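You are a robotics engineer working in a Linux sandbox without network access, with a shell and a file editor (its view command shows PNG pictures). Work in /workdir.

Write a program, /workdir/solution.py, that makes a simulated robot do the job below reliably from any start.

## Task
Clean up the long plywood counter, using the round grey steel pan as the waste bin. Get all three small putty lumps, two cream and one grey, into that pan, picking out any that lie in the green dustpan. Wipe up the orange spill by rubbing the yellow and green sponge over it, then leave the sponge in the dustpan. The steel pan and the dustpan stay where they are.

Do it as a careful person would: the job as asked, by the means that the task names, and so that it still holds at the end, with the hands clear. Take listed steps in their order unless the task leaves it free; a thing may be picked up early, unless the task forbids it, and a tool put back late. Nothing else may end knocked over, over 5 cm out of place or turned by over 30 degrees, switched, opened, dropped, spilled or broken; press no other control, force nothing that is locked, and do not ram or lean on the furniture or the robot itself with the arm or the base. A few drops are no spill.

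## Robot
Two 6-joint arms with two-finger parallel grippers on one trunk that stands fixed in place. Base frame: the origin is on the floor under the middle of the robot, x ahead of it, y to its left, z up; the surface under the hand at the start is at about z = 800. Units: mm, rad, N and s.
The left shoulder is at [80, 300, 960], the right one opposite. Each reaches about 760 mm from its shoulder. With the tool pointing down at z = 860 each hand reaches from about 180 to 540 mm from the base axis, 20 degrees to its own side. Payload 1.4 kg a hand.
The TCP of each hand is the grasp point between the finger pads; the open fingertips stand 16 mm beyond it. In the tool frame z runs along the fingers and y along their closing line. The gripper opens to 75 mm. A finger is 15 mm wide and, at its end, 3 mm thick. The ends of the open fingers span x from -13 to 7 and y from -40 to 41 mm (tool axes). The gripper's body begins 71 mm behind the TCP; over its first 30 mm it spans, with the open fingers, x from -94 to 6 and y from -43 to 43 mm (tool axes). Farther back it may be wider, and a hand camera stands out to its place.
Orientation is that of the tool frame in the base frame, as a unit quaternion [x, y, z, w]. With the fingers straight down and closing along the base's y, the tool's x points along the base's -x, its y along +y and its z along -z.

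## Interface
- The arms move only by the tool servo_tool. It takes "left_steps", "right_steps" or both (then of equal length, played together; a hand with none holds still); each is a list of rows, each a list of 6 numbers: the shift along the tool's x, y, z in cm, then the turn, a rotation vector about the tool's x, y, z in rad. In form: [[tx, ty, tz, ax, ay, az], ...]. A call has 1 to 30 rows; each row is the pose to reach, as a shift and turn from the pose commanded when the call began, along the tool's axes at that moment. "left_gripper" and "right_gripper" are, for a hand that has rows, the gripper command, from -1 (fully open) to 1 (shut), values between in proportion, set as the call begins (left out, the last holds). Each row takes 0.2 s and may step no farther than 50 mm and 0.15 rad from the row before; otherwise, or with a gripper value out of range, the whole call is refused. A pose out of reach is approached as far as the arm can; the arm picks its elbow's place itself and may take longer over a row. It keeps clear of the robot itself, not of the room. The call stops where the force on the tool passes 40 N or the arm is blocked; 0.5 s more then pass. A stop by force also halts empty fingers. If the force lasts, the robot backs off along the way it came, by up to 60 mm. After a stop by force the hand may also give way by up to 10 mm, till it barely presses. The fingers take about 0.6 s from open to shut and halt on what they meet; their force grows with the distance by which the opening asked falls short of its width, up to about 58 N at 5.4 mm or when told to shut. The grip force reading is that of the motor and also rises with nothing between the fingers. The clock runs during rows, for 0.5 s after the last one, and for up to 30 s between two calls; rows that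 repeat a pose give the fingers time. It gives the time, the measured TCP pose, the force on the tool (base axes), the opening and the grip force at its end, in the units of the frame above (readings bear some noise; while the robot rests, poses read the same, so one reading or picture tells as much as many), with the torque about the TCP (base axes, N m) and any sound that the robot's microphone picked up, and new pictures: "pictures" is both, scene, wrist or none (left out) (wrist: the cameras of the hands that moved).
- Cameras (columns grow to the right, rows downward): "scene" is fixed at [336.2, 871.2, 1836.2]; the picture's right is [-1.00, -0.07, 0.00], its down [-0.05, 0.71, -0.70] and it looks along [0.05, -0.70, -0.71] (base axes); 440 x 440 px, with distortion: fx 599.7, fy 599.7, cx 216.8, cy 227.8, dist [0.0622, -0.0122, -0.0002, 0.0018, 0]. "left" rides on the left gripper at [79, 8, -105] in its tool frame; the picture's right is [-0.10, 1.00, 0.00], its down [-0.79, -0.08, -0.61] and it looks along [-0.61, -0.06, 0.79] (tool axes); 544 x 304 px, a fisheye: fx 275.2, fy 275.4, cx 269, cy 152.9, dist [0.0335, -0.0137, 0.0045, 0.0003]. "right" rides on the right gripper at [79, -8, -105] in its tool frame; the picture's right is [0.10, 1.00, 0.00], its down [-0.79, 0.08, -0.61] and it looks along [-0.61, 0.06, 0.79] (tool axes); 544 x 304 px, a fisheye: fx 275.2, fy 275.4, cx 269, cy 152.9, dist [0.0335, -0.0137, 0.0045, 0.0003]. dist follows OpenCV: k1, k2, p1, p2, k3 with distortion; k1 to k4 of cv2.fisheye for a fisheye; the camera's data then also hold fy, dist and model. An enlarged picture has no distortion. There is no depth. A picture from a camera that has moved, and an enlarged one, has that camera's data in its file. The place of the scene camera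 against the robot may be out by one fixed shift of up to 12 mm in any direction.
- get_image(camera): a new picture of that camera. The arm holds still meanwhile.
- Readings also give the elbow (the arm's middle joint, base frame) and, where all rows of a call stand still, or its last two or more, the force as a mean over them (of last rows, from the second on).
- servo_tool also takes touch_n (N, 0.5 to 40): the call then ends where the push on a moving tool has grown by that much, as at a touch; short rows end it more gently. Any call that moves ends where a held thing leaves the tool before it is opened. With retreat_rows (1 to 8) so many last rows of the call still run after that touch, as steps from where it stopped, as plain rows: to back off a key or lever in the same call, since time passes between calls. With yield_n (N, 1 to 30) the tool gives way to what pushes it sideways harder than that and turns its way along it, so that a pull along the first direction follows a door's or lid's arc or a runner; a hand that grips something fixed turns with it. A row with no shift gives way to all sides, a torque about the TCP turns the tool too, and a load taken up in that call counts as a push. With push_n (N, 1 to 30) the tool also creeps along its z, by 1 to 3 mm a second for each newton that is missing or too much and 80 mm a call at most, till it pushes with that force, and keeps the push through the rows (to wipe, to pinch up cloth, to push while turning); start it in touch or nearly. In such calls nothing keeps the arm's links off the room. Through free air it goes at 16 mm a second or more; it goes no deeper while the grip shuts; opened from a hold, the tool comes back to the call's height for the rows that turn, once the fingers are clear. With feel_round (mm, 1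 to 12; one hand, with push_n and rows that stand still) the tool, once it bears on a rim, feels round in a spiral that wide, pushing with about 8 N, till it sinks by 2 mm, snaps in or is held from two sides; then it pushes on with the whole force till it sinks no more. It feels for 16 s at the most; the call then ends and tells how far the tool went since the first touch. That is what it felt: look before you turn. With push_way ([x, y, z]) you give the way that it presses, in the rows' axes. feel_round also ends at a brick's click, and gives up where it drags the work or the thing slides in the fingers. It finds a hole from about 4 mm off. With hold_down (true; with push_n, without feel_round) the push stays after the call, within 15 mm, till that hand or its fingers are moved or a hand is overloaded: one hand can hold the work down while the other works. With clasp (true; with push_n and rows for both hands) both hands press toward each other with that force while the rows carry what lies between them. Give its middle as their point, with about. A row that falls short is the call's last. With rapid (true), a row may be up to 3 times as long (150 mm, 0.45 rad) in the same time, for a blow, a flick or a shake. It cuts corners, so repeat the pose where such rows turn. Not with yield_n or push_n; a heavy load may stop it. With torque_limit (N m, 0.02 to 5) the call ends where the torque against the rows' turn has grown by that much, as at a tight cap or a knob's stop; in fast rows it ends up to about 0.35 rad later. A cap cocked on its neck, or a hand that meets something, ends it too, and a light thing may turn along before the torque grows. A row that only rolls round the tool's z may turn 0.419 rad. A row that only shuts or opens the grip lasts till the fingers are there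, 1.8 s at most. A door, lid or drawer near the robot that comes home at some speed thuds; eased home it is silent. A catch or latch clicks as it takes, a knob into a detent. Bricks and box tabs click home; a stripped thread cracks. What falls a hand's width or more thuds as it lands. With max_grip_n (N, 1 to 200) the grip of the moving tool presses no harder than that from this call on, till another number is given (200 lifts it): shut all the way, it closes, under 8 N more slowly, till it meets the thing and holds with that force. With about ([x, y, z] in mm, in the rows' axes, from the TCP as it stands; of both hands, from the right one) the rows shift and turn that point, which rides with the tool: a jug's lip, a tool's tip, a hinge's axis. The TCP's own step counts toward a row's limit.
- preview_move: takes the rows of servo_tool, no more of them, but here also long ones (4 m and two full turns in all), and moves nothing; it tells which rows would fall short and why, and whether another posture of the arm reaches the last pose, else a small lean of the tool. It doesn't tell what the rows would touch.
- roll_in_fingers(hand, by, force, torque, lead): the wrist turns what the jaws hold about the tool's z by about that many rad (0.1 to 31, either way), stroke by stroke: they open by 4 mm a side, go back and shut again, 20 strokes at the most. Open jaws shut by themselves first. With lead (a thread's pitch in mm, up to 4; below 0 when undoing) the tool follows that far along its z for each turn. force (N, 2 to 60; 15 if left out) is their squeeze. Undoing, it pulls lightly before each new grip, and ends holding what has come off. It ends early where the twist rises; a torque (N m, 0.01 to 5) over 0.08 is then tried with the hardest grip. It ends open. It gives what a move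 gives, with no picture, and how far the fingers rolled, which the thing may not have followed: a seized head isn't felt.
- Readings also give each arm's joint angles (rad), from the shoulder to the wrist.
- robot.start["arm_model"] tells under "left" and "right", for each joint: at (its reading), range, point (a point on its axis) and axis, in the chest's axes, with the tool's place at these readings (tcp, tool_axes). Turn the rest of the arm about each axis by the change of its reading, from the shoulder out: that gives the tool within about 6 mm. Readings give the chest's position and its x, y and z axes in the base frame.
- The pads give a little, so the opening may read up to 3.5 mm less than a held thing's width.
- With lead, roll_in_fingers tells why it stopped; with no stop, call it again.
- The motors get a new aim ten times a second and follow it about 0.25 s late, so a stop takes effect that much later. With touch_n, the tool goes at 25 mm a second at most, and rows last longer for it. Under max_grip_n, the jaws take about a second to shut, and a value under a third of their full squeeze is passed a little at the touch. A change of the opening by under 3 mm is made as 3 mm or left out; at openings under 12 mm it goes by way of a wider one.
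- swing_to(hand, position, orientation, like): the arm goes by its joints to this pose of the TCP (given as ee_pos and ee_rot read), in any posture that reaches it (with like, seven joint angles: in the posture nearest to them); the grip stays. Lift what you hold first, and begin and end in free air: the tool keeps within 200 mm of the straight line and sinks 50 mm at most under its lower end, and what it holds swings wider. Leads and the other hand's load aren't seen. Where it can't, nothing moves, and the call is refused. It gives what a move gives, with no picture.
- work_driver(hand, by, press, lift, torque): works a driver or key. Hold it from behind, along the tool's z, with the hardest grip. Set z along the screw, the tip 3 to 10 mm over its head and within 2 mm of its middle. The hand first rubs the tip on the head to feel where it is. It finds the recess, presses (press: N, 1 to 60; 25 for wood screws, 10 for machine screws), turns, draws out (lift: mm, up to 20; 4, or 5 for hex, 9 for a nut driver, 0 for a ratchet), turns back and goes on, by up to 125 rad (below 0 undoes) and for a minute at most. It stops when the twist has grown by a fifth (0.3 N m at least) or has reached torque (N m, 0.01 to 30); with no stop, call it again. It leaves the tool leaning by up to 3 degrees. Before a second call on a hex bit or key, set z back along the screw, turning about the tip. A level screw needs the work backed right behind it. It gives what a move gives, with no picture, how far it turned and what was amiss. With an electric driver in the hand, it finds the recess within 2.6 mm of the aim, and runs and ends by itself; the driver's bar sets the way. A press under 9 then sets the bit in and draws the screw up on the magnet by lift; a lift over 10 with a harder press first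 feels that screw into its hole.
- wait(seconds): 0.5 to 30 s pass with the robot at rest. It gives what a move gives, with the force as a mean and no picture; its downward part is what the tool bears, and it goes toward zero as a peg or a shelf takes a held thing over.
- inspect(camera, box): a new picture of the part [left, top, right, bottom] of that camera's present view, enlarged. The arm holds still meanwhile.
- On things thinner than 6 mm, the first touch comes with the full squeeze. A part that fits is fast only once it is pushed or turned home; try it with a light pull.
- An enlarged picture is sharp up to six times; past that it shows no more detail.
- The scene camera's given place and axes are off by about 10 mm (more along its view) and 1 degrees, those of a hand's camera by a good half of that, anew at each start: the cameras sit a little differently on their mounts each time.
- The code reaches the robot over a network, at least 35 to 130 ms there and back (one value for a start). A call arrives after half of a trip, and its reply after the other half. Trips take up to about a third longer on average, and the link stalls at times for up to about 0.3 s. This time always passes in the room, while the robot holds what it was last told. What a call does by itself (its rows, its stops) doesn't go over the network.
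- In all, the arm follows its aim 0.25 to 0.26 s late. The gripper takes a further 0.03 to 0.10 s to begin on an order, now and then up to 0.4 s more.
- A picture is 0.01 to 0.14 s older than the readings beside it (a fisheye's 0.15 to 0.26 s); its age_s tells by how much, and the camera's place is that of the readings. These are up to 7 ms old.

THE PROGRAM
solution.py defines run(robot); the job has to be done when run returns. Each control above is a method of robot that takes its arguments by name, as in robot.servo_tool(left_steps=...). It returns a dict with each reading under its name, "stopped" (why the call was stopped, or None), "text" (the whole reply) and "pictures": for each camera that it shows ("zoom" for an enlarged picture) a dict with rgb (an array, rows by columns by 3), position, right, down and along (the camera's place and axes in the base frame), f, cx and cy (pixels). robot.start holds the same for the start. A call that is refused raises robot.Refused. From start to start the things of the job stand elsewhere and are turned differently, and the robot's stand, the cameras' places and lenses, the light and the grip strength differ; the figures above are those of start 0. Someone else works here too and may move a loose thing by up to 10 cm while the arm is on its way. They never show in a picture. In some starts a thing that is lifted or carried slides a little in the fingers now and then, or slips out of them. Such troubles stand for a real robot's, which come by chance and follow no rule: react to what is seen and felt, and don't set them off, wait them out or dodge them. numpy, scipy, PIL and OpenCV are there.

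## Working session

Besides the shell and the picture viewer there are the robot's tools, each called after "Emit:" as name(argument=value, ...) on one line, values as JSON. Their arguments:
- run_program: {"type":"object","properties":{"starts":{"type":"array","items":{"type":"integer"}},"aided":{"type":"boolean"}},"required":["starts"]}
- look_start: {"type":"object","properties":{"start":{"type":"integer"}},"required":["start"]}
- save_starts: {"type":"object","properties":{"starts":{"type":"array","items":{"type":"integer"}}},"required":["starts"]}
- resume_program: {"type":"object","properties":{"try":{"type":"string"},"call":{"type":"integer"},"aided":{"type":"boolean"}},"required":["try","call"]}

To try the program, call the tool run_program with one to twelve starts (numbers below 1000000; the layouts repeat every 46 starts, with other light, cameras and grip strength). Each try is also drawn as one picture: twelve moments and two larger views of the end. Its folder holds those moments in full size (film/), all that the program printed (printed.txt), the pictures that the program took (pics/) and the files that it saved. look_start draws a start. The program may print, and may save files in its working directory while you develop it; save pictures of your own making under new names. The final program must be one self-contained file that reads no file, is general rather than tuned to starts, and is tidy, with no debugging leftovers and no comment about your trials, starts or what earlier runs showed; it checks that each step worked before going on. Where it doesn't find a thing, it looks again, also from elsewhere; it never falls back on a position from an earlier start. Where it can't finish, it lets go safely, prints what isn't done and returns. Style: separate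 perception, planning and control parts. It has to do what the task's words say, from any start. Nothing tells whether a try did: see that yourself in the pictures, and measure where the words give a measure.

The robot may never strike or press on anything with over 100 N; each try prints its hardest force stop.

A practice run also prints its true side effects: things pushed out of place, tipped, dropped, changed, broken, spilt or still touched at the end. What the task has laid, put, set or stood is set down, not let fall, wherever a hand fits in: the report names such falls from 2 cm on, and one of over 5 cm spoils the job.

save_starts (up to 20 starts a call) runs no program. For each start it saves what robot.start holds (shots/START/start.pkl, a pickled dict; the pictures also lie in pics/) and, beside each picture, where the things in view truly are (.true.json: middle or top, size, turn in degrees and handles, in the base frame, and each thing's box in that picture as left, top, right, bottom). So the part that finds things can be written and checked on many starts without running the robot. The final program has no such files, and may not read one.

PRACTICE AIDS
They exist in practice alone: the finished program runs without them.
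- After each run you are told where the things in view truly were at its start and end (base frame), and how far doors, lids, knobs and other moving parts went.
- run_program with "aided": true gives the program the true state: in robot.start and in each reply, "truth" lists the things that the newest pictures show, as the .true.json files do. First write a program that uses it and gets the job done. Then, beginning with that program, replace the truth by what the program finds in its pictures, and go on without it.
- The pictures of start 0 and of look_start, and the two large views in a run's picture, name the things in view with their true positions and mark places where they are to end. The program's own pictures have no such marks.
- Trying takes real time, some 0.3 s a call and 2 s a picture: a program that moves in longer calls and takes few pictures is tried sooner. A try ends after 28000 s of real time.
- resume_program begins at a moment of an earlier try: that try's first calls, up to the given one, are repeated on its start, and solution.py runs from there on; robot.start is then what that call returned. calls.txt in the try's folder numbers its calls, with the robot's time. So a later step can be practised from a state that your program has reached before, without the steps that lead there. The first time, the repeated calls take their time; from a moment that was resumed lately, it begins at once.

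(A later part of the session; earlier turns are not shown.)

```bash
cd /workdir; cat src/c_scene.py
```

```text
# =====================================================================================
# Perception: the things on the counter
# =====================================================================================

MAP, MAP_CELL = GRID[::2, ::2], 2 * CELL
LOOKS = {"dustpan": ["green or black"], "pan": ["steel"], "sponge": ["yellow", "scourer or yellow"],
         "cream lump": ["cream"], "grey lump": ["grey", "dull"]}
LOOKS_IN_SHADE = {**LOOKS, "cream lump": ["cream", "putty"]}
TRACE = 0.25
NOTHING = np.zeros((0, 3))


def cell_of(point):
    return tuple(np.clip(np.round((point - MAP[0, 0])[:2] / MAP_CELL).astype(int), 0, np.subtract(MAP.shape[:2], 1)))


def apart(a, b):
    return np.linalg.norm((a.pose.p - b.pose.p)[:2])


def has_moved(before, now):
    """Whether a plan made for the thing as it lay before no longer fits it."""
    return apart(before, now) > 12 or abs(np.sin(now.yaw - before.yaw)) * now.size[0] > 14


def distance_to(points, enough):
    """For each cell of the map, how far the nearest of the points is from it, seen from above."""
    return cKDTree(points[:, :2]).query(MAP[..., :2], distance_upper_bound=enough)[0]


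def ramp(values, zero, one):
    return np.clip((values - zero) / (one - zero), 0, 1)


def tint(view, name):
    """Per pixel, how much it has the named look: about 1 where it does and 0 on bare wood."""
    light, warm, green = view.light, view.warm, view.green
    leafy, plain = ramp(green, 0.08, 0.2), ramp(abs(green), 0.16, 0.08)
    black = ramp(light, -0.4, -0.7) * ramp(warm, 0, -0.08)
    putty = shrink(plain > 0.5, 2) * ramp(light, -0.85, -0.6)
    recipes = {
        "green or black": lambda: np.maximum(leafy * ramp(warm, 0.15, 0), black),
        "scourer or yellow": lambda: leafy * np.maximum(ramp(warm, -0.35, -0.42), ramp(warm, -0.15, 0)),
        "yellow": lambda: ramp(green, 0.08, 0.16) * ramp(warm, 0, 0.2),
        "steel": lambda: plain * np.clip(-warm / 0.2, -0.5, 1.3) * ramp(light, -1.2, -0.8),
        "cream": lambda: plain * np.clip(-warm / 0.18, 0, 1.1) * ramp(light, -0.35, 0.25),
        "putty": lambda: putty * np.clip(-warm / 0.12, -0.5, 2.0),
        "grey": lambda: putty * np.clip(-warm / 0.12, -0.5, 1.2) * ramp(light, 0.25, -0.1),
        "dull": lambda: putty * np.clip((0.3 * (masked_blur(light, view.wood, 20) - light) - warm) / 0.14, -0.7, 1.6),
        "orange": lambda: plain * ramp(light, -0.6, -0.3) * np.clip(warm / 0.4, -0.3, 1.2),
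        "black": lambda: black,
        "not wood": lambda: np.max([ramp(warm, -0.13, -0.2), ramp(green, -0.025, -0.055), leafy, black], 0),
    }
    return recipes[name]().astype(np.float32)


def outline(view, pose, solids):
    to_camera = view.camera.inverse() @ pose
    return view.lens.silhouette([to_camera.apply(solid) for solid in solids])


def faces(view, thing):
    """The masks of the thing's body and, if it has one, of its top."""
    whole = outline(view, thing.pose, thing.solids)
    if not thing.cap:
        return [whole]
    cap = outline(view, thing.pose, thing.cap)
    return [whole & ~cap, cap]


def covered(view, things, margin):
    """Mask of the pixels that the things cover, with a margin in mm."""
    mask = np.zeros(view.lens.shape, bool)
    for thing in things:
        mask |= grow(outline(view, thing.pose, thing.solids), int(margin / view.footprint(thing.middle)) + 1)
    return mask


def hidden(view, points):
    """Mask of the pixels behind a dense cloud of points."""
    pixels = np.round(view.project(points)).astype(int)
    columns, rows = pixels[((pixels >= 0) & (pixels < view.lens.shape[::-1])).all(1)].T
    mask = np.zeros(view.lens.shape, bool)
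    mask[rows, columns] = True
    return shrink(grow(mask, 6), 4)


def laid_out(views, images, usable, z):
    """The images' mean over the views on the map's cells at this height, and its weight."""
    points = MAP + (UP * (z - TABLE_Z)).astype(np.float32)
    summed, total = np.zeros((2,) + MAP.shape[:2], np.float32)
    for view, image, mask in zip(views, images, usable):
        values, seen = view.sample(points, image, mask)
        weight = (seen > 0.99) * np.minimum(1, (1.5 / view.footprint(points)) ** 2)
        summed, total = summed + values * weight, total + weight
    return summed / (total + 1e-6), total


class Finder:
    """Finds things of one kind in some views, by fitting their outlines to their tint."""

    def __init__(self, looks, views, usable):
        self.views, self.usable = views, usable
        self.tints = [np.dstack([tint(view, name) for name in looks]) for view in views]

    def search(self, thing, where, count, resize=False, hints=()):
        """The likeliest places of the thing among the map's cells `where`, as (contrast, thing), best first."""
        centre = Pose(np.median(thing.solids[0], 0) * [1, 1, 0], np.eye(3))
        turns = np.radians({"pan": [0], "dustpan": (0, 180)}.get(thing.kind, (0, 90)))
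        seeds = [seed @ centre @ lying(0, 0, angle, 0) @ centre.inverse() for seed in self._seeds(thing, where)[:count] for angle in turns]
        fits = [self.fit(thing.at(seed), resize) for seed in seeds + list(hints)]
        found = []
        for contrast, fit in sorted([(self.contrast(fit), fit) for fit in fits], key=lambda entry: -entry[0]):
            if where[cell_of(fit.pose.p)] and all(apart(fit, other) > 0.8 * other.size[0] for _, other in found):
                found.append((contrast, fit))
        return found

    def _seeds(self, thing, where):
        """The poses at which the thing's footprint stands out on the map, best first."""
        mean, weight = laid_out(self.views, [image.mean(-1) for image in self.tints], self.usable, TABLE_Z + 0.6 * thing.size[2])
        weight = np.minimum(weight, 0.5)
        half = int(np.linalg.norm(thing.shell[:, :2], axis=1).max() / MAP_CELL) + 6
        yaws = np.radians({"pan": [0], "dustpan": range(0, 360, 10)}.get(thing.kind, range(0, 180, 30)))

        def average(mask):
            kernel = mask.astype(np.float32) / mask.sum()
            summed, total = (cv2.filter2D(image, -1, kernel, borderType=cv2.BORDER_CONSTANT) for image in (mean * weight, weight))
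            return summed / (total + 0.03)

        responses = []
        for yaw in yaws:
            inside = np.zeros((2 * half + 1,) * 2, np.uint8)
            for solid in thing.solids:
                cells = (solid @ turn(UP * yaw).T)[:, 1::-1] / MAP_CELL + half
                cv2.fillConvexPoly(inside, cv2.convexHull(np.round(cells).astype(np.int32)), 1)
            responses.append(average(inside) - average(grow(inside, 4) & ~grow(inside, 1)))
        response, best = np.where(where, np.max(responses, 0), -1), np.argmax(responses, 0)
        peaks = np.argwhere((response == ndimage.maximum_filter(response, half)) & (response > 0.03))
        return [lying(*MAP[cell][:2], yaws[best[cell]], thing.pose.p[2]) for cell in sorted(map(tuple, peaks), key=lambda cell: -response[cell])]

    def _sights(self, thing):
        """For each view that shows the thing: its index, a weight, the tints on each of its faces and those round it."""
        for i, (view, image, usable) in enumerate(zip(self.views, self.tints, self.usable)):
            size, masks = view.footprint(thing.middle), faces(view, thing)
            whole = np.any(masks, 0)
            around = grow(whole, int(np.clip(12 / size, 4, 14))) & ~grow(whole, 1) & usable
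            area = (whole & usable).sum()
            if min(area, around.sum()) > 20:
                weight = min(1, 1.5 / size) ** 2 * min(1, 1.5 * area * size ** 2 / thing.size[:2].prod())
                yield i, weight, [image[mask & usable] for mask in masks], image[around]

    def contrast(self, thing):
        """How well the thing stands out all round where it is put: about 1 at best, 0 where it is not or does not show."""
        summed, total = 0.0, 0.1
        for _, weight, parts, around in self._sights(thing):
            on = max(part.mean() for part in parts if len(part) > 10)
            summed, total = summed + weight * (on - np.percentile(around.mean(1), 65)), total + weight
        return summed / total

    def fit(self, thing, resize=False):
        """The thing shifted, turned and perhaps resized so that its outline parts the tints best."""
        for step in (8.0, 4.0, 2.0):
            layers = []
            for i, weight, parts, around in self._sights(thing):
                view, off = self.views[i], around.mean(0)
                scale = self.usable[i] * np.float32(weight * view.footprint(thing.middle) ** 2 / thing.size[:2].prod())
                lifts = [np.maximum(part.mean(0) - off, 0.1) if len(part) else 0 * off for part in parts]
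                layers.append((view, [(self.tints[i] - off - lift / 2) @ lift * scale for lift in lifts]))

            def varied(x, y, yaw, growth, start=thing):
                model = lump_model(start.kind, np.clip(start.size[0] + growth, 40, 80)) if resize else start
                return model.at(lying(*(start.pose.p[:2] + [x, y]), start.yaw + yaw, start.pose.p[2]))

            def misfit(change, layers=layers):
                trial = varied(*change)
                return 5e-5 * np.hypot(*change[:2]) - sum(gain[mask].sum() for view, gains in layers
                                                          for gain, mask in zip(gains, faces(view, trial)))

            swing = 0 if thing.kind == "pan" else min(0.4, 2 * step / thing.size[0])
            thing = varied(*descend(misfit, np.zeros(4), (step, step, swing, step * resize), 2)[1])
        return thing


def find_clutter(views, counter, known):
    """Points that fill whatever else is on the counter: the places where no view shows bare wood, and thin black things."""
    ground = MAP[::2, ::2]
    voxels = ground[:, :, None] + (np.arange(MAP_CELL, 150, 2 * MAP_CELL)[:, None] * UP).astype(np.float32)
    flat = voxels.reshape(len(voxels), -1, 3)
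    usable = [view.open & ~covered(view, known, 14) for view in views]
    full, empty = np.zeros((2,) + voxels.shape[:3], np.float32)
    for view, mask in zip(views, usable):
        backdrop = ~counter.holds(view.ground()) & (view.light > -0.25) & (view.warm < 0)
        foreign, seen = (values.reshape(full.shape) for values in view.sample(flat, blur(tint(view, "not wood") * ~backdrop, 1.0), mask))
        weight = (seen > 0.99) * np.minimum(1, 3.0 / view.footprint(ground))[..., None]
        full, empty = full + weight * (foreign > 0.4), empty + weight * (foreign <= 0.4)
    taken = (full > 1.5) & (empty < 0.3 * full)
    black, _ = laid_out(views, [tint(view, "black") for view in views], usable, TABLE_Z + MAP_CELL)
    taken[..., 0] |= grow(black > 0.4, 1)[::2, ::2]
    labels, _ = ndimage.label(taken & counter.holds(voxels, 6), np.ones((3, 3, 3)))
    parts = [voxels[box][labels[box] == i + 1] for i, box in enumerate(ndimage.find_objects(labels)) if box[2].start == 0]
    return np.vstack([NOTHING] + [part for part in parts if np.ptp(part[:, :2], axis=0).max() > 95])


def find_spill(views, counter, known, earlier):
    """The map's cells that are stained orange: the largest patch or, where a spill was seen earlier, any trace of that."""
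    usable = [view.open & ~covered(view, known, 10) for view in views]
    mean, weight = laid_out(views, [tint(view, "orange") for view in views], usable, TABLE_Z)
    seen = (weight > 0.1) & counter.holds(MAP, 6)
    stain = masked_blur(mean, seen, 1.0)
    if len(earlier):
        distance = distance_to(earlier, 70)
        around = seen & (distance < 70)
        excess = stain - (np.percentile(stain[around], 40) if around.any() else 0)
        stained = around & (excess > np.where(distance < 20, TRACE, 0.5))
    else:
        labels, _ = ndimage.label(seen & (stain > 0.5))
        stained = labels == 1 + np.bincount(labels.ravel(), minlength=2)[1:].argmax()
    return MAP[stained] if stained.sum() >= 5 else NOTHING


class Scene:
    """What is known of the things on the counter.  `lumps` are those not in the pan yet, `binned` those put there."""

    LUMPS = {"cream lump": (2, 58.0), "grey lump": (1, 36.0)}
    LIKELY = {"dustpan": 0.45, "pan": 0.45, "sponge": 0.33, "cream lump": 0.25, "grey lump": 0.12}
    LIKELY_IN_SHADE = {**LIKELY, "cream lump": 0.14, "grey lump": 0.07}
    SURE = {"cream lump": 0.4, "grey lump": 0.5}

    def __init__(self, counter):
        self.counter = counter
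        self.area = self.free = counter.holds(MAP, 10) & (MAP[..., 0] < counter.back - 30) & (abs(MAP[..., 1]) < 500)
        self.pan = self.dustpan = self.sponge = None
        self.lumps, self.binned, self.missed = [], [], []
        self.spill = self.first_spill = self.clutter = NOTHING

    @property
    def things(self):
        return [thing for thing in [self.pan, self.dustpan, self.sponge] + self.lumps + self.binned if thing]

    def lumps_out(self, kind):
        return self.LUMPS[kind][0] - sum(lump.kind == kind for lump in self.binned)

    def unseen(self):
        """The names of the things of the job whose place is not known."""
        known = {"pan": self.pan, "dustpan": self.dustpan, "sponge": self.sponge, "spill": len(self.first_spill)}
        known.update({kind: sum(lump.kind == kind for lump in self.lumps) >= self.lumps_out(kind) for kind in self.LUMPS})
        return [name for name, thing in known.items() if not thing]

    def lumps_binned(self):
        return not self.lumps and all(self.lumps_out(kind) <= 0 for kind in self.LUMPS)

    def spill_gone(self):
        return len(self.first_spill) > 0 and len(self.spill) == 0

    def sponge_stowed(self):
        return bool(self.sponge and self.dustpan and in_dustpan(self.dustpan, self.sponge.pose.p, 35))

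    def misses_at(self, thing):
        return sum(apart(thing, other) < 20 for other in self.missed)

    def take(self, thing):
        self.lumps = [lump for lump in self.lumps if lump is not thing]
        if thing is self.sponge:
            self.sponge = None

    def lay(self, thing):
        """Note a thing that has left the fingers."""
        if thing.kind == "sponge":
            self.sponge = thing
        elif self.pan and in_pan(self.pan, thing.middle, 15):
            self.binned.append(thing)

    def update(self, views):
        """Find everything afresh."""
        self.dustpan = self._find(views, [DUSTPAN], self.dustpan, [])
        self.pan = self._find(views, [PAN], self.pan, [self.dustpan])
        self.sponge = self._find(views, [SPONGE, SPONGE_ON_EDGE], self.sponge, [])
        known = [thing for thing in (self.dustpan, self.pan, self.sponge) if thing]
        self.update_spill(views)
        self.clutter = find_clutter(views, self.counter, known)
        walls = np.vstack([self.clutter] + [thing.points for thing in known])
        self.free = self.area & (distance_to(walls[walls[:, 2] < TABLE_Z + 60], 20) > 12)
        self.lumps = []
        if self.pan:
            self.free &= ~in_pan(self.pan, MAP)
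            for kind in self.LUMPS:
                self._find_lumps(views, kind)

    def update_spill(self, views):
        known = [thing for thing in (self.dustpan, self.pan, self.sponge) if thing]
        self.spill = find_spill(views, self.counter, known, self.first_spill)
        if len(self.first_spill) == 0:
            self.first_spill = self.spill

    def find_again(self, thing, view):
        """The thing as this view shows it: where it was, unless it shows much better nearby; None if it does not show."""
        finder = self._finder([view], thing, [self.pan, self.sponge] + self.lumps, LOOKS_IN_SHADE)
        seen = finder.fit(thing)
        contrast = finder.contrast(seen)
        if contrast < 0.7:
            near = (self.free if thing.kind in self.LUMPS else self.area) & (distance_to(thing.pose.p[None], 120) < 120)
            best = max(finder.search(thing, near, 2), key=self._trust, default=None)
            if best and self._trust(best) > max(contrast + 0.2, 0.4):
                contrast, seen = best
        return self._on_floor(seen) if contrast > self.LIKELY_IN_SHADE[thing.kind] else None

    def _trust(self, find):
        """A find's contrast; that of a lump counts for less at a place where a try has missed."""
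        contrast, thing = find
        return contrast * 0.55 ** (self.misses_at(thing) if thing.kind in self.LUMPS else 0)

    def _finder(self, views, thing, others, looks=LOOKS):
        """A finder for the thing that leaves out what lies beside the counter and what other things hide."""
        others = [other for other in others if other and other is not thing]
        clutter = self.clutter if thing.kind in self.LUMPS else NOTHING
        usable = [view.open & (thing.kind == "sponge" or self.counter.holds(view.ground(), 2))
                  & ~covered(view, others, 7) & ~hidden(view, clutter) for view in views]
        return Finder(looks[thing.kind], views, usable)

    def _on_floor(self, thing):
        inside = thing.kind not in ("pan", "dustpan") and self.dustpan and in_dustpan(self.dustpan, thing.pose.p)
        return thing.at(lying(*thing.pose.p[:2], thing.yaw, DUSTPAN_FLOOR if inside else TABLE_Z))

    def _find(self, views, models, before, others):
        """The one thing of a kind, in whichever of its ways of lying it shows best."""
        finder, found = self._finder(views, models[0], others), []
        hints = [lying(*before.pose.p[:2], before.yaw)] if before else []
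        for model in models:
            found += finder.search(model, self.area & self.counter.holds(MAP, model.size[1] / 4), 3, hints=hints)
        contrast, thing = max(found, key=lambda entry: entry[0], default=(0, None))
        return self._on_floor(thing) if contrast > self.LIKELY[models[0].kind] else None

    def _find_lumps(self, views, kind):
        """As many lumps as are still out, and any other that shows plainly."""
        count, length = self.LUMPS[kind]
        model = lump_model(kind, length)
        found = self._finder(views, model, [self.pan, self.sponge] + self.lumps).search(model, self.free, 8, count > 1)
        likely = sorted((find for find in found if find[0] > self.LIKELY[kind]), key=self._trust, reverse=True)
        self.lumps += [self._on_floor(find[1]) for rank, find in enumerate(likely[:count])
                       if rank < self.lumps_out(kind) or self._trust(find) > self.SURE[kind]]
```

```bash
cd /workdir; cat src/b_vision.py
```

```text
# =====================================================================================
# Perception: hand cameras, and where they truly are over the counter
# =====================================================================================

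CELL = 2.0
GRID_X, GRID_Y = np.arange(200.0, 900.0, CELL), np.arange(-640.0, 640.0, CELL)
GRID = np.stack(np.meshgrid(GRID_X, GRID_Y, [TABLE_Z], indexing="ij"), -1)[:, :, 0].astype(np.float32)
SURELY_COUNTER = (GRID[..., 0] > 360) & (GRID[..., 0] < 840)
FINGERTIPS = np.array([[7.0, -39.0, 16.0], [7.0, 39.0, 16.0]])
HOME = np.array([397.0, 300.0, 886.0])
ERROR_SCATTER = np.array([1.2] * 3 + [0.006] * 3)


def blur(image, sigma):
    return cv2.GaussianBlur(np.asarray(image, np.float32), (0, 0), sigma)


def masked_blur(image, weight, sigma):
    return blur(image * weight, sigma) / (blur(weight, sigma) + 1e-6)


def disc(radius):
    return cv2.getStructuringElement(cv2.MORPH_ELLIPSE, (2 * radius + 1, 2 * radius + 1))


def grow(mask, radius):
    return cv2.dilate(mask.astype(np.uint8), disc(radius)) > 0


def shrink(mask, radius):
    return cv2.erode(mask.astype(np.uint8), disc(radius), borderValue=0) > 0


def log_colour(rgb, sigma):
    """Per pixel: log brightness, warmth (red over blue) and greenness."""
    r, g, b = np.moveaxis(np.log(blur(rgb, sigma) + 4), -1, 0)
    return np.stack([(r + g + b) / 3, r - b, g - (r + b) / 2], -1)


def camera_pose(picture):
    u, _, v = np.linalg.svd(np.column_stack([picture["right"], picture["down"], picture["along"]]))
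    return Pose(picture["position"], u @ v)


class Lens:
    """A hand camera's fisheye lens."""

    def __init__(self, picture):
        self.focal = np.array([picture["f"], picture["fy"]], np.float32)
        self.centre = np.array([picture["cx"], picture["cy"]], np.float32)
        self.series = [float(k) for k in picture["dist"]]
        self.shape = picture["rgb"].shape[:2]
        self.rays = self._rays(np.stack(np.meshgrid(*map(np.arange, self.shape[::-1])), -1))

    def _stretch(self, angle):
        square, k = angle * angle, self.series
        return 1 + square * (k[0] + square * (k[1] + square * (k[2] + square * k[3])))

    def project(self, points):
        radius = np.hypot(points[..., 0], points[..., 1]) + 1e-6
        angle = np.minimum(np.arctan2(radius, points[..., 2]), 1.5)
        return points[..., :2] * (angle * self._stretch(angle) / radius)[..., None] * self.focal + self.centre

    def _rays(self, pixels):
        xy = (pixels - self.centre) / self.focal
        radius = angle = np.hypot(xy[..., 0], xy[..., 1]) + 1e-9
        for _ in range(6):
            angle = radius / self._stretch(angle)
        return np.concatenate([xy * (np.sin(angle) / radius)[..., None], np.cos(angle)[..., None]], -1)

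    def silhouette(self, solids):
        """Mask of the pixels covered by convex solids, each given as points in camera axes."""
        mask = np.zeros(self.shape, np.uint8)
        for points in solids:
            cv2.fillConvexPoly(mask, cv2.convexHull(np.round(self.project(points)).astype(np.int32)), 1)
        return mask > 0


def calibrate_mount(lens, given, pictures):
    """The camera's true pose on the hand, from where the open fingertips show in its pictures."""
    colours = [log_colour(picture["rgb"], 0.7) for picture in pictures]
    tips = []
    for tip in FINGERTIPS:
        u, v = lens.project(given.inverse().apply(tip * [0, 1.1, -2.2])).astype(int)
        alike = [np.linalg.norm((c - np.median(c[v - 4:v + 5, u - 4:u + 5], (0, 1)))[..., 1:], axis=-1) < 0.15
                 for c in colours]
        finger = cv2.morphologyEx(np.all(alike, 0).astype(np.uint8), cv2.MORPH_OPEN, np.ones((2, 2), np.uint8))
        tip_u, tip_v = lens.project(given.inverse().apply(tip)).astype(int)
        top, left = tip_v - 40, tip_u - 50
        count, labels, stats, _ = cv2.connectedComponentsWithStats(finger[top:tip_v + 80, left:tip_u + 50])
        if count < 2:
            return None
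        rows, columns = np.nonzero(labels == 1 + stats[1:, cv2.CC_STAT_AREA].argmax())
        tips.append([left + columns[rows <= rows.min() + 2].mean(), top + rows.min() - 0.5])

    def misfit(error):
        seen = lens.project(given.offset_by(error).inverse().apply(FINGERTIPS))
        return np.r_[(seen - tips).ravel(), error[:3] / 7, error[3:] / 0.01]

    fit = least_squares(misfit, np.zeros(6))
    return given.offset_by(fit.x) if np.linalg.norm(fit.fun) < 5 else None


class Eye:
    """A hand's camera; `open` are the pixels that the fingers and their load (solids in tool axes) leave free."""

    def __init__(self, lens, mount, gap, load=()):
        self.lens, self.mount = lens, mount
        solids = finger_solids(round(gap)) + [HAND_FRAME] + list(load)
        self.open = ~grow(lens.silhouette([mount.inverse().apply(solid) for solid in solids]), 4)
        self.open[[0, -1]] = self.open[:, [0, -1]] = False

    def shows(self, hand, points):
        """The share of the points that show with the hand at this pose."""
        pixels = self.lens.project((hand @ self.mount).inverse().apply(points))
        columns, rows = np.clip(pixels, 0, np.subtract(self.lens.shape[::-1], 1)).astype(int).T
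        return self.open[rows, columns].mean()


class View:
    """A hand camera's picture.  `error` takes the hand's read pose to its true pose."""

    def __init__(self, side, rgb, eye, read, error):
        self.side, self.read, self.error = side, read, np.array(error, float)
        self.lens, self.mount, self.open, self.causes = eye.lens, eye.mount, eye.open, error_causes(side, read)
        colour = log_colour(rgb, 1.0)
        ahead = self.ground()[..., 0]
        likely = self.open & (ahead > 300) & (ahead < 800) & (colour[..., 1] > 0.08) & (abs(colour[..., 2]) < 0.09)
        wood = np.median(colour[likely if likely.sum() > 500 else self.open], 0)
        self.light, self.warm, self.green = np.moveaxis(colour - wood, -1, 0)
        self.wood = self.open & (abs(self.warm) < 0.14) & (abs(self.green) < 0.05)
        self.grain = log_colour(rgb, 0.5)[..., 0]

    @property
    def hand(self):
        return self.read.offset_by(self.error)

    @property
    def camera(self):
        return self.hand @ self.mount

    def project(self, points):
        camera = self.camera
        return self.lens.project((points - camera.p.astype(points.dtype)) @ camera.R.astype(points.dtype))

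    def ground(self):
        """For each pixel, where its ray meets the plane of the counter."""
        camera = self.camera
        rays = self.lens.rays @ camera.R.T
        return camera.p + rays * ((TABLE_Z - camera.p[2]) / np.minimum(rays[..., 2], -0.05))[..., None]

    def sample(self, points, *images):
        """The images' values where a 2-D array of points shows; zero outside the picture."""
        pixels = self.project(points).astype(np.float32)
        return [cv2.remap(np.asarray(image, np.float32), pixels, None, cv2.INTER_LINEAR) for image in images]

    def footprint(self, points):
        """The length that one pixel spans on the counter at these points."""
        offset = points - self.camera.p.astype(points.dtype)
        return (offset * offset).sum(-1) / abs(offset[..., 2]) / self.lens.focal[0]

    def texture(self, sigma):
        """The wood's grain laid out on the counter's grid, and a weight for each cell."""
        grain, wood = self.sample(GRID, self.grain, shrink(self.wood, 2))
        size = self.footprint(GRID)
        valid = ((wood > 0.99) & (size < 4.5)).astype(np.float32)
        detail = masked_blur(grain, valid, 1.0) - masked_blur(grain, valid, 6.0)
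        detail = 0.05 * np.tanh(detail / 0.05) * valid
        weight = valid * np.minimum(1, (1.5 / size) ** 2) * np.clip(2 * blur(valid, 2.5) - 1, 0, 1)
        return (blur(detail, sigma) if sigma else detail), weight

    def texture_jacobian(self, pattern, cells):
        """How the laid-out texture at these cells changes with `error`."""
        gx, gy = (g[cells] for g in np.gradient(pattern, CELL))
        ray = GRID[cells] - self.camera.p
        slide = np.column_stack([gx, gy, -(gx * ray[:, 0] + gy * ray[:, 1]) / ray[:, 2]])
        return np.hstack([slide, np.cross(GRID[cells] - self.hand.p, slide)])


def error_causes(side, read):
    """The hand's error at this pose for a typical amount of each cause: offsets of the joints, the stand and the mount."""
    def sway(pose):
        joints = joints_for(side, pose)
        return np.column_stack([pose_for(side, joints).error_to(pose_for(side, joints + step)) for step in 0.02 * np.eye(6)])

    home = Pose(HOME * [1, SIDES[side], 1], attitude())
    joints = sway(read) - sway(home) * np.repeat([[1], [0]], 3, 0)
    stretch = np.kron(np.eye(6, 3), 0.009 * (read.p - home.p))
    return np.hstack([joints, stretch, np.diag([1.3] * 3 + [0.008] * 3), np.kron(np.diag([1.2, 0.006]), read.R)])


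def error_covariance(views):
    causes = np.vstack([np.kron([view.side == side for side in SIDES], view.causes) for view in views])
    return causes @ causes.T + np.diag(np.tile(ERROR_SCATTER ** 2, len(views)))


class Misreading:
    """Tells one hand's error in advance at any pose, from the views in which it was measured."""

    def __init__(self, side):
        self.side, self.causes, self.errors = side, [], []

    def add(self, view):
        self.causes.append(view.causes / ERROR_SCATTER[:, None])
        self.errors.append(view.error / ERROR_SCATTER)

    def at(self, read):
        if not self.causes:
            return np.zeros(6)
        causes, errors = np.vstack(self.causes), np.concatenate(self.errors)
        return error_causes(self.side, read) @ np.linalg.solve(causes.T @ causes + np.eye(causes.shape[1]), causes.T @ errors)


def likeness(a, b, weight):
    return (weight * a * b).sum() / np.sqrt((weight * a * a).sum() * (weight * b * b).sum() + 1e-12)


def local_likeness(a, b, weight, sigma=8):
    aa, ab, bb = (blur(weight * x, sigma) for x in (a * a, a * b, b * b))
    return ab / np.sqrt(aa * bb + 1e-12)


class Counter:
    """A map of the counter's grain, against which the hands' true poses are measured."""

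    GRAIN_NOISE = 0.06
    GOOD_MATCH = 0.55

    def __init__(self, views):
        groups = [[view for view in views if view.side == side] for side in SIDES]
        for group in groups:
            self._adjust(group, (5, 5, 4, 3, 3, 2, 2, 1))
        self._adjust(views, (4, 3, 2, 1, 1, 0, 0))
        layers = [view.texture(0) for view in views]
        total = sum(weight for _, weight in layers)
        summed = sum(detail * weight for detail, weight in layers)
        agreed = sum(weight * local_likeness(detail, (summed - detail * weight) / (total - weight + 0.05), weight)
                     for detail, weight in layers)
        self.pattern, agreement = summed / (total + 0.05), agreed / (total + 0.05)
        wood, seen = np.sum([view.sample(GRID, view.wood, view.open) for view in views], axis=(0, 3))
        wooden = GRID_X[ndimage.binary_opening(wood > 0.55 * (seen + 1), np.ones(9))]
        self.front, self.back = wooden.min(initial=380.0), wooden.max(initial=780.0)
        self.known = np.clip(2 * total, 0, 1) * (agreement > 0.3) * self.holds(GRID, 6)

    def holds(self, points, margin=0.0):
        x, y = points[..., 0], points[..., 1]
        return (x > self.front + margin) & (x < self.back - margin) & (abs(y) < GRID_Y[-1] - margin)

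    def locate(self, view):
        """Correct the view's error so that its grain matches the map; tells how well.  If poorly, the error is kept."""
        guess = view.error.copy()
        prior = np.diag([1 / 5.0 ** 2] * 3 + [1 / 0.02 ** 2] * 3)
        for sigma in (5, 4, 3, 2, 2, 1, 1, 0, 0):
            detail, weight = view.texture(sigma)
            pattern = blur(self.pattern, sigma) if sigma else self.pattern
            weight = weight * self.known
            cells = weight > 0.02
            miss = (detail - pattern)[cells]
            jacobian = view.texture_jacobian(pattern, cells)
            weighted = jacobian.T * (weight[cells] / (1 + (miss * (1 + sigma / 2) / 0.02) ** 2) / self.GRAIN_NOISE ** 2)
            view.error += np.linalg.solve(weighted @ jacobian + prior, weighted @ miss - prior @ (view.error - guess))
        match = likeness(detail, pattern, weight) if cells.sum() > 2000 else 0.0
        if match < self.GOOD_MATCH:
            view.error = guess
        return match

    def _adjust(self, views, sigmas):
        """Correct all the views' errors together, so that the grain they show coincides."""
        prior = np.linalg.inv(error_covariance(views))
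        sparse = np.zeros(SURELY_COUNTER.shape, bool)
        sparse[::2, ::2] = SURELY_COUNTER[::2, ::2]
        for sigma in sigmas:
            details, weights = map(np.array, zip(*[view.texture(sigma) for view in views]))
            mean = (details * weights).sum(0) / (weights.sum(0) + 1e-6)
            scale = 0.02 / (1 + sigma / 2)
            weights = weights / (1 + ((details - mean) / scale) ** 2)
            cells = sparse & ((weights > 0.02).sum(0) > 1)
            total = weights.sum(0)[cells]
            mean = (details * weights).sum(0) / (weights.sum(0) + 1e-6)
            hessian, gradient, coupling = np.zeros_like(prior), [], []
            for i, view in enumerate(views):
                jacobian = view.texture_jacobian(mean, cells)
                weighted = jacobian * weights[i][cells, None]
                hessian[6 * i:6 * i + 6, 6 * i:6 * i + 6] = weighted.T @ jacobian
                gradient.append(weighted.T @ (details[i] - mean)[cells])
                coupling.append(weighted / np.sqrt(total)[:, None])
            coupling = np.hstack(coupling)
            trust = 1 / (self.GRAIN_NOISE / 2) ** 2
            errors = np.concatenate([view.error for view in views])
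            step = np.linalg.solve(trust * (hessian - coupling.T @ coupling) + prior,
                                   trust * np.concatenate(gradient) - prior @ errors)
            for view, change in zip(views, step.reshape(-1, 6)):
                view.error += change
```

```bash
cd /workdir; cat src/d_plan.py
```

```text
# =====================================================================================
# Planning: grasps, places to let go, wiping strokes and the ways between them
# =====================================================================================

EASY_ROOM = np.array([0.3, 0.3, 0.68, 0.25, 0.3, 0.3])
HOVER = 50.0
TIP_HEIGHT = {"sponge": 8.0, "cream lump": 1.5, "grey lump": 0.5}


def degrees(first, last, step):
    return np.radians(np.arange(first, last + step / 2, step))


def cheapest(options, further_cost):
    """The (cost, choice) that is least once its further cost is added; that is only worked out where it can matter."""
    best = (np.inf, None)
    for cost, choice in sorted(options, key=lambda option: option[0]):
        if cost >= best[0]:
            break
        total = cost + further_cost(choice)
        if total < best[0]:
            best = (total, choice)
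    return best


class Obstacles:
    def __init__(self, clouds):
        self.tree = cKDTree(np.vstack([np.zeros((1, 3))] + list(clouds)))

    def clearance(self, points, enough=40.0):
        return min(enough, self.tree.query(points, distance_upper_bound=enough)[0].min())


@dataclass
class Grasp:
    pose: Pose
    opening: float
    held: Thing


@dataclass
class Release:
    pose: Pose
    opening: float
    way_out: np.ndarray

    def raised(self, share):
        return self.pose.shifted(self.way_out * share)


class Planner:
    """Plans for one hand among the things as they now lie; `moving` is the thing that the hand deals with."""

    def __init__(self, side, error, scene, moving=None):
        self.side, self.error, self.scene = side, error, scene
        others = [thing for thing in scene.things if thing is not moving] if scene else []
        self.fixed = Obstacles([scene.clutter if scene else NOTHING] + [thing.points for thing in others if "lump" not in thing.kind])
        self.lumps = Obstacles([thing.points for thing in others if "lump" in thing.kind])

    def strain(self, *poses):
        """Nothing where the arm moves calmly, more toward its limits, infinite beyond them."""
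        worst = 0.0
        for pose in poses:
            joints = joints_for(self.side, pose.offset_by(-self.error))
            room = np.minimum(joints - JOINT_LOW, JOINT_HIGH - joints) / EASY_ROOM
            if room.min() < 0.36:
                return np.inf
            worst = max(worst, 8 * (np.maximum(0, 1 - room) ** 2).sum())
        return worst

    def crowding(self, poses, near):
        """The cost of coming close to things; `near` are the fingers and what they hold, in tool axes."""
        close, bulk = (np.vstack([pose.apply(points) for pose in poses]) for points in (near, HAND_BULK))
        bulk_room = min(self.fixed.clearance(bulk), self.lumps.clearance(bulk), 1.5 * (bulk[:, 2].min() - TABLE_Z))
        close_room = self.fixed.clearance(close)
        if bulk_room < 7 or close_room < 4:
            return np.inf
        return (14 * max(0, 1 - bulk_room / 26) ** 2 + 16 * max(0, 1 - close_room / 18) ** 2
                + 6 * (1 - self.lumps.clearance(close, 12.0) / 12) ** 2)

    def azimuth(self, point):
        return np.arctan2(*(point - arm_base(self.side))[1::-1])

    # ---- taking hold

    def _grasp(self, thing, twist, pitch, lean):
        """The cost and the grasp with the closing line so far twisted from the thing's short axis."""
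        R = attitude(thing.yaw + twist, pitch, lean)
        width = np.hypot(*(thing.size[:2] * [np.sin(twist), np.cos(twist)]))
        tips = box_corners((-6, 7), (-width / 2 - 3, width / 2 + 3), [16]) @ R.T
        position = thing.middle - R @ [0, 0, 8]
        position[2] = thing.pose.p[2] + TIP_HEIGHT[thing.kind] - tips[:, 2].min()
        pose = Pose(position, R)
        upper_tip = tips[:, 2].reshape(2, 2).min(0).max() - tips[:, 2].min()
        cost = (6 * np.sin(2 * twist) ** 2 + 0.4 * (width / thing.size[1] - 1) * width / 10 + 1.5 * pitch ** 2
                + 4 * lean ** 2 + 10 * (upper_tip / thing.size[2]) ** 2)
        return cost, Grasp(pose, min(MAX_GAP, width + 34), thing.at(pose.inverse() @ thing.pose))

    def _best_grasp(self, thing, angles):
        def further(grasp):
            poses = [grasp.pose.shifted(UP * rise) for rise in (0, HOVER / 2, HOVER)]
            cost = self.strain(poses[0], poses[-1])
            return cost if cost == np.inf else cost + self.crowding(poses, np.vstack(finger_solids(round(grasp.opening))))

        return cheapest([self._grasp(thing, *choice) for choice in angles], further)

    def lump_grasp(self, lump):
        twists = [t for t in degrees(0, 345, 15) if abs(np.sin(t)) < 0.6 or (abs(np.cos(t)) < 0.3 and lump.size[0] < 56)]
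        return self._best_grasp(lump, product(twists, degrees(-30, 50, 10), degrees(-24, 24, 6)))

    def binning_cost(self, lump):
        """A lump that this hand can take but not bin can still be laid where the other hand reaches it."""
        cost, grasp = self.lump_grasp(lump)
        return cost + min(60.0, self.pan_release(grasp.held, lump.size[1])[0]) if grasp else cost

    def sponge_grasp(self, sponge, to_wipe):
        """A grasp that also serves to wipe, if that is still to do, and to lay the sponge in the dustpan."""
        def further(grasp):
            return self.dustpan_release(grasp.held)[0] + (self.strokes(grasp.held)[0] if to_wipe else 0)

        def option(pitch, lean):
            cost, grasp = self._best_grasp(sponge, product((0, np.pi), [pitch], [lean]))
            return cost + (lean / 0.1) ** 4, grasp

        return cheapest(starmap(option, product(degrees(-20, 40, 5), degrees(-12, 12, 4))), further)

    # ---- letting go

    def _release(self, held, rotation, spot, height, opening, wall):
        """The hand so turned, with the held thing's middle over the spot and its lowest point at that height."""
        position = spot - rotation @ held.middle
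        position[2] = height - (held.points @ rotation[2]).min()
        way_out = (UP - 0.55 * rotation[:, 2] * [1, 1, 0]) * (TABLE_Z + wall + 22 - height)
        return Release(Pose(position, rotation), opening, way_out)

    def _release_cost(self, held, release):
        poses = [release.raised(share) for share in (0, 0.35, 0.7, 1)]
        cost = self.strain(poses[0], poses[-1])
        if cost == np.inf:
            return cost
        return cost + self.crowding(poses, np.vstack(finger_solids(round(release.opening)) + [held.points]))

    def pan_release(self, held, width):
        """Choices are the tool's outward tilt, its slew and roll, the spot in the pan and the height over its floor."""
        pan = self.scene.pan
        frame = lying(*pan.pose.p[:2], self.azimuth(pan.pose.p))

        def release(tilt, slew, roll, x, y, fall):
            rotation = frame.R @ attitude(slew, tilt) @ turn(UP * roll)
            return self._release(held, rotation, frame.apply(np.array([x, y, 0])), PAN_FLOOR + fall, width + 14, pan.size[2])

        def plain(tilt, slew, roll, x, y, fall):
            allowed = 0 <= fall <= 30 and np.hypot(x, y) < 40
            return 1.5 * tilt ** 2 + slew ** 2 + 0.1 * roll ** 2 + (fall / 12) ** 2 + (fall / 16) ** 4 if allowed else np.inf

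        def further(choice):
            return self._release_cost(held, release(*choice))

        angles = product(degrees(0, 65, 5), degrees(-18, 18, 18), degrees(-70, 70, 35))
        seeds = [(*angle, x, y, fall) for angle in angles if self.strain(release(*angle, -20, 0, 0).pose) < 6
                 for (x, y, _), fall in product([np.zeros(3), *ring(24, 0, 6)], (4, 14, 24))]
        cost, seed = cheapest([(plain(*seed), seed) for seed in seeds], further)
        if seed is None:
            return cost, None
        cost, choice = descend(lambda choice: plain(*choice) + further(choice), seed, (0.05, 0.15, 0.3, 8, 8, 4), 2)
        return cost, release(*choice)

    def _flat_release(self, held, spots, opening, wall):
        """The thing flat on one of the (cost, spot)s, or with its near end a little raised where the hand needs the room."""
        options = []
        for yaw, tilt, (cost, spot) in product(degrees(0, 345, 15), degrees(0, 20, 5), spots):
            flat = turn(UP * yaw) @ held.pose.R.T
            rotation = flat @ turn([0, tilt * np.sign(flat[2, 0]), 0])
            options.append((20 * tilt ** 2 + cost, self._release(held, rotation, spot, spot[2], opening, wall)))
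        return cheapest(options, lambda release: self._release_cost(held, release))

    def dustpan_release(self, held):
        dustpan = self.scene.dustpan
        spots = [((ahead / 30) ** 2, dustpan.pose.apply(np.array([ahead, 0, DUSTPAN_FLOOR - TABLE_Z]))) for ahead in (0, 15, 30)]
        return self._flat_release(held, spots, MAX_GAP, dustpan.size[2])

    def counter_release(self, held, width):
        """A bare place on the counter, as near as may be to where both hands reach."""
        scene, spots = self.scene, MAP[::10, ::10].reshape(-1, 3).astype(float)
        taken = np.vstack([scene.clutter, scene.spill] + [thing.pose.apply(part) for thing in scene.things for part in thing.solids + [thing.shell]])
        room = cKDTree(taken[:, :2]).query(spots[:, :2])[0]
        spots = spots[scene.counter.holds(spots, 60) & (room > held.size[0] / 2 + 40)]
        costs = np.linalg.norm(spots - [450, 0, TABLE_Z], axis=1) / 100
        return self._flat_release(held, [(costs[i], spots[i]) for i in np.argsort(costs)[:40:4]], width + 30, 40)

    # ---- wiping

    def strokes(self, held):
        """The cost and the hand's poses at the ends of lanes that take the whole sponge across the spill."""
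        spill = self.scene.spill

        def lanes(yaw, overrun):
            frame = lying(*spill.mean(0)[:2], yaw)
            local = frame.inverse().apply(spill)
            low, high = local.min(0), local.max(0)
            middle, half = (low + high) / 2, (high - low) / 2
            aside = max(half[0] + overrun - held.size[0] / 2, 5)
            reach = max(half[1] + overrun - held.size[1] / 4, 30)
            return [[frame @ Pose(middle + [x, y, 0], np.eye(3)) @ held.pose.inverse() for y in (-reach, reach)]
                    for x in np.linspace(-aside, aside, 2 + int(aside / 20))]

        def further(ends):
            poses = [pose for a, b in ends for pose in (a, a.shifted((b.p - a.p) / 2), b)]
            cost = self.strain(*poses, poses[1].shifted(UP * HOVER))
            return cost if cost == np.inf else cost + self.crowding(poses, np.vstack(finger_solids(40) + [held.points]))

        return cheapest([((20 - overrun) / 6, lanes(yaw, overrun))
                         for yaw, overrun in product(degrees(0, 350, 10), (20, 12, 5))], further)

    # ---- getting there

    def lookouts(self, near, points, eye, body):
        """Poses round `near`, well apart and the best first, from which the eye shows the points past the fingers."""
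        ahead = heading(np.arctan2(*(near.R[:, 2] - near.R[:, 0])[1::-1]))
        upright = np.cross(near.R[:, 2], -UP)
        options = []
        for back, aside, rise, share in product(range(-50, 151, 50), (-160, -110, 0, 110, 160), (0, 40), (0, 0.5, 1)):
            shift = np.cross(UP, ahead) * aside - ahead * back + UP * rise
            pose = Pose(near.p + shift, turn(upright * share) @ near.R)
            sight = (pose @ eye.mount).p - points.mean(0)
            cost = (10 * (1 - eye.shows(pose, points)) + 8 * max(0, 0.7 - sight[2] / np.linalg.norm(sight))
                    + np.linalg.norm(shift) / 150 + rise / 80 + self.strain(pose))
            if cost < np.inf and self.scene.counter.holds(pose.p, 40) and self._room(pose.apply(body)) > 20:
                options.append((cost, pose))
        poses = []
        for _, pose in sorted(options, key=lambda option: option[0]):
            if all(np.linalg.norm(pose.p - other.p) > 90 for other in poses):
                poses.append(pose)
        return poses or [near]

    def route(self, start, goal, goal_error, body):
        """Aims along the joints' straight way, the arm raised where the body (in tool axes) would come near something."""
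        goal = goal.offset_by(-goal_error)
        way = np.linspace(joints_for(self.side, start), joints_for(self.side, goal), 25)

        def raised(joints, lift):
            return pose_for(self.side, joints - [0, lift, 0, 0, 0, 0])

        def least_lift(joints, error):
            return next((lift for lift in np.arange(0, 0.4, 0.015)
                         if self._room(raised(joints, lift).offset_by(error).apply(body)) >= 21), 0.4)

        lifts = np.array(list(map(least_lift, way, np.linspace(self.error, goal_error, len(way)))))
        along = np.linspace(0, abs(way[-1] - way[0]).max(), len(way))
        lifts = (lifts - np.maximum(0, abs(along - along[:, None]) - 0.06)).max(1)
        return list(map(raised, way, lifts)) + [goal]

    def _room(self, points):
        return min(self.fixed.clearance(points, 25.0), self.lumps.clearance(points, 25.0), points[:, 2].min() - TABLE_Z)


def effort(start, goal, step):
    """How many rows the way takes at `step` mm, or a fitting turn, a row."""
    way = start.error_to(goal)
    return max(np.linalg.norm(way[:3]) / step, np.linalg.norm(way[3:]) / (step * 0.003))
```

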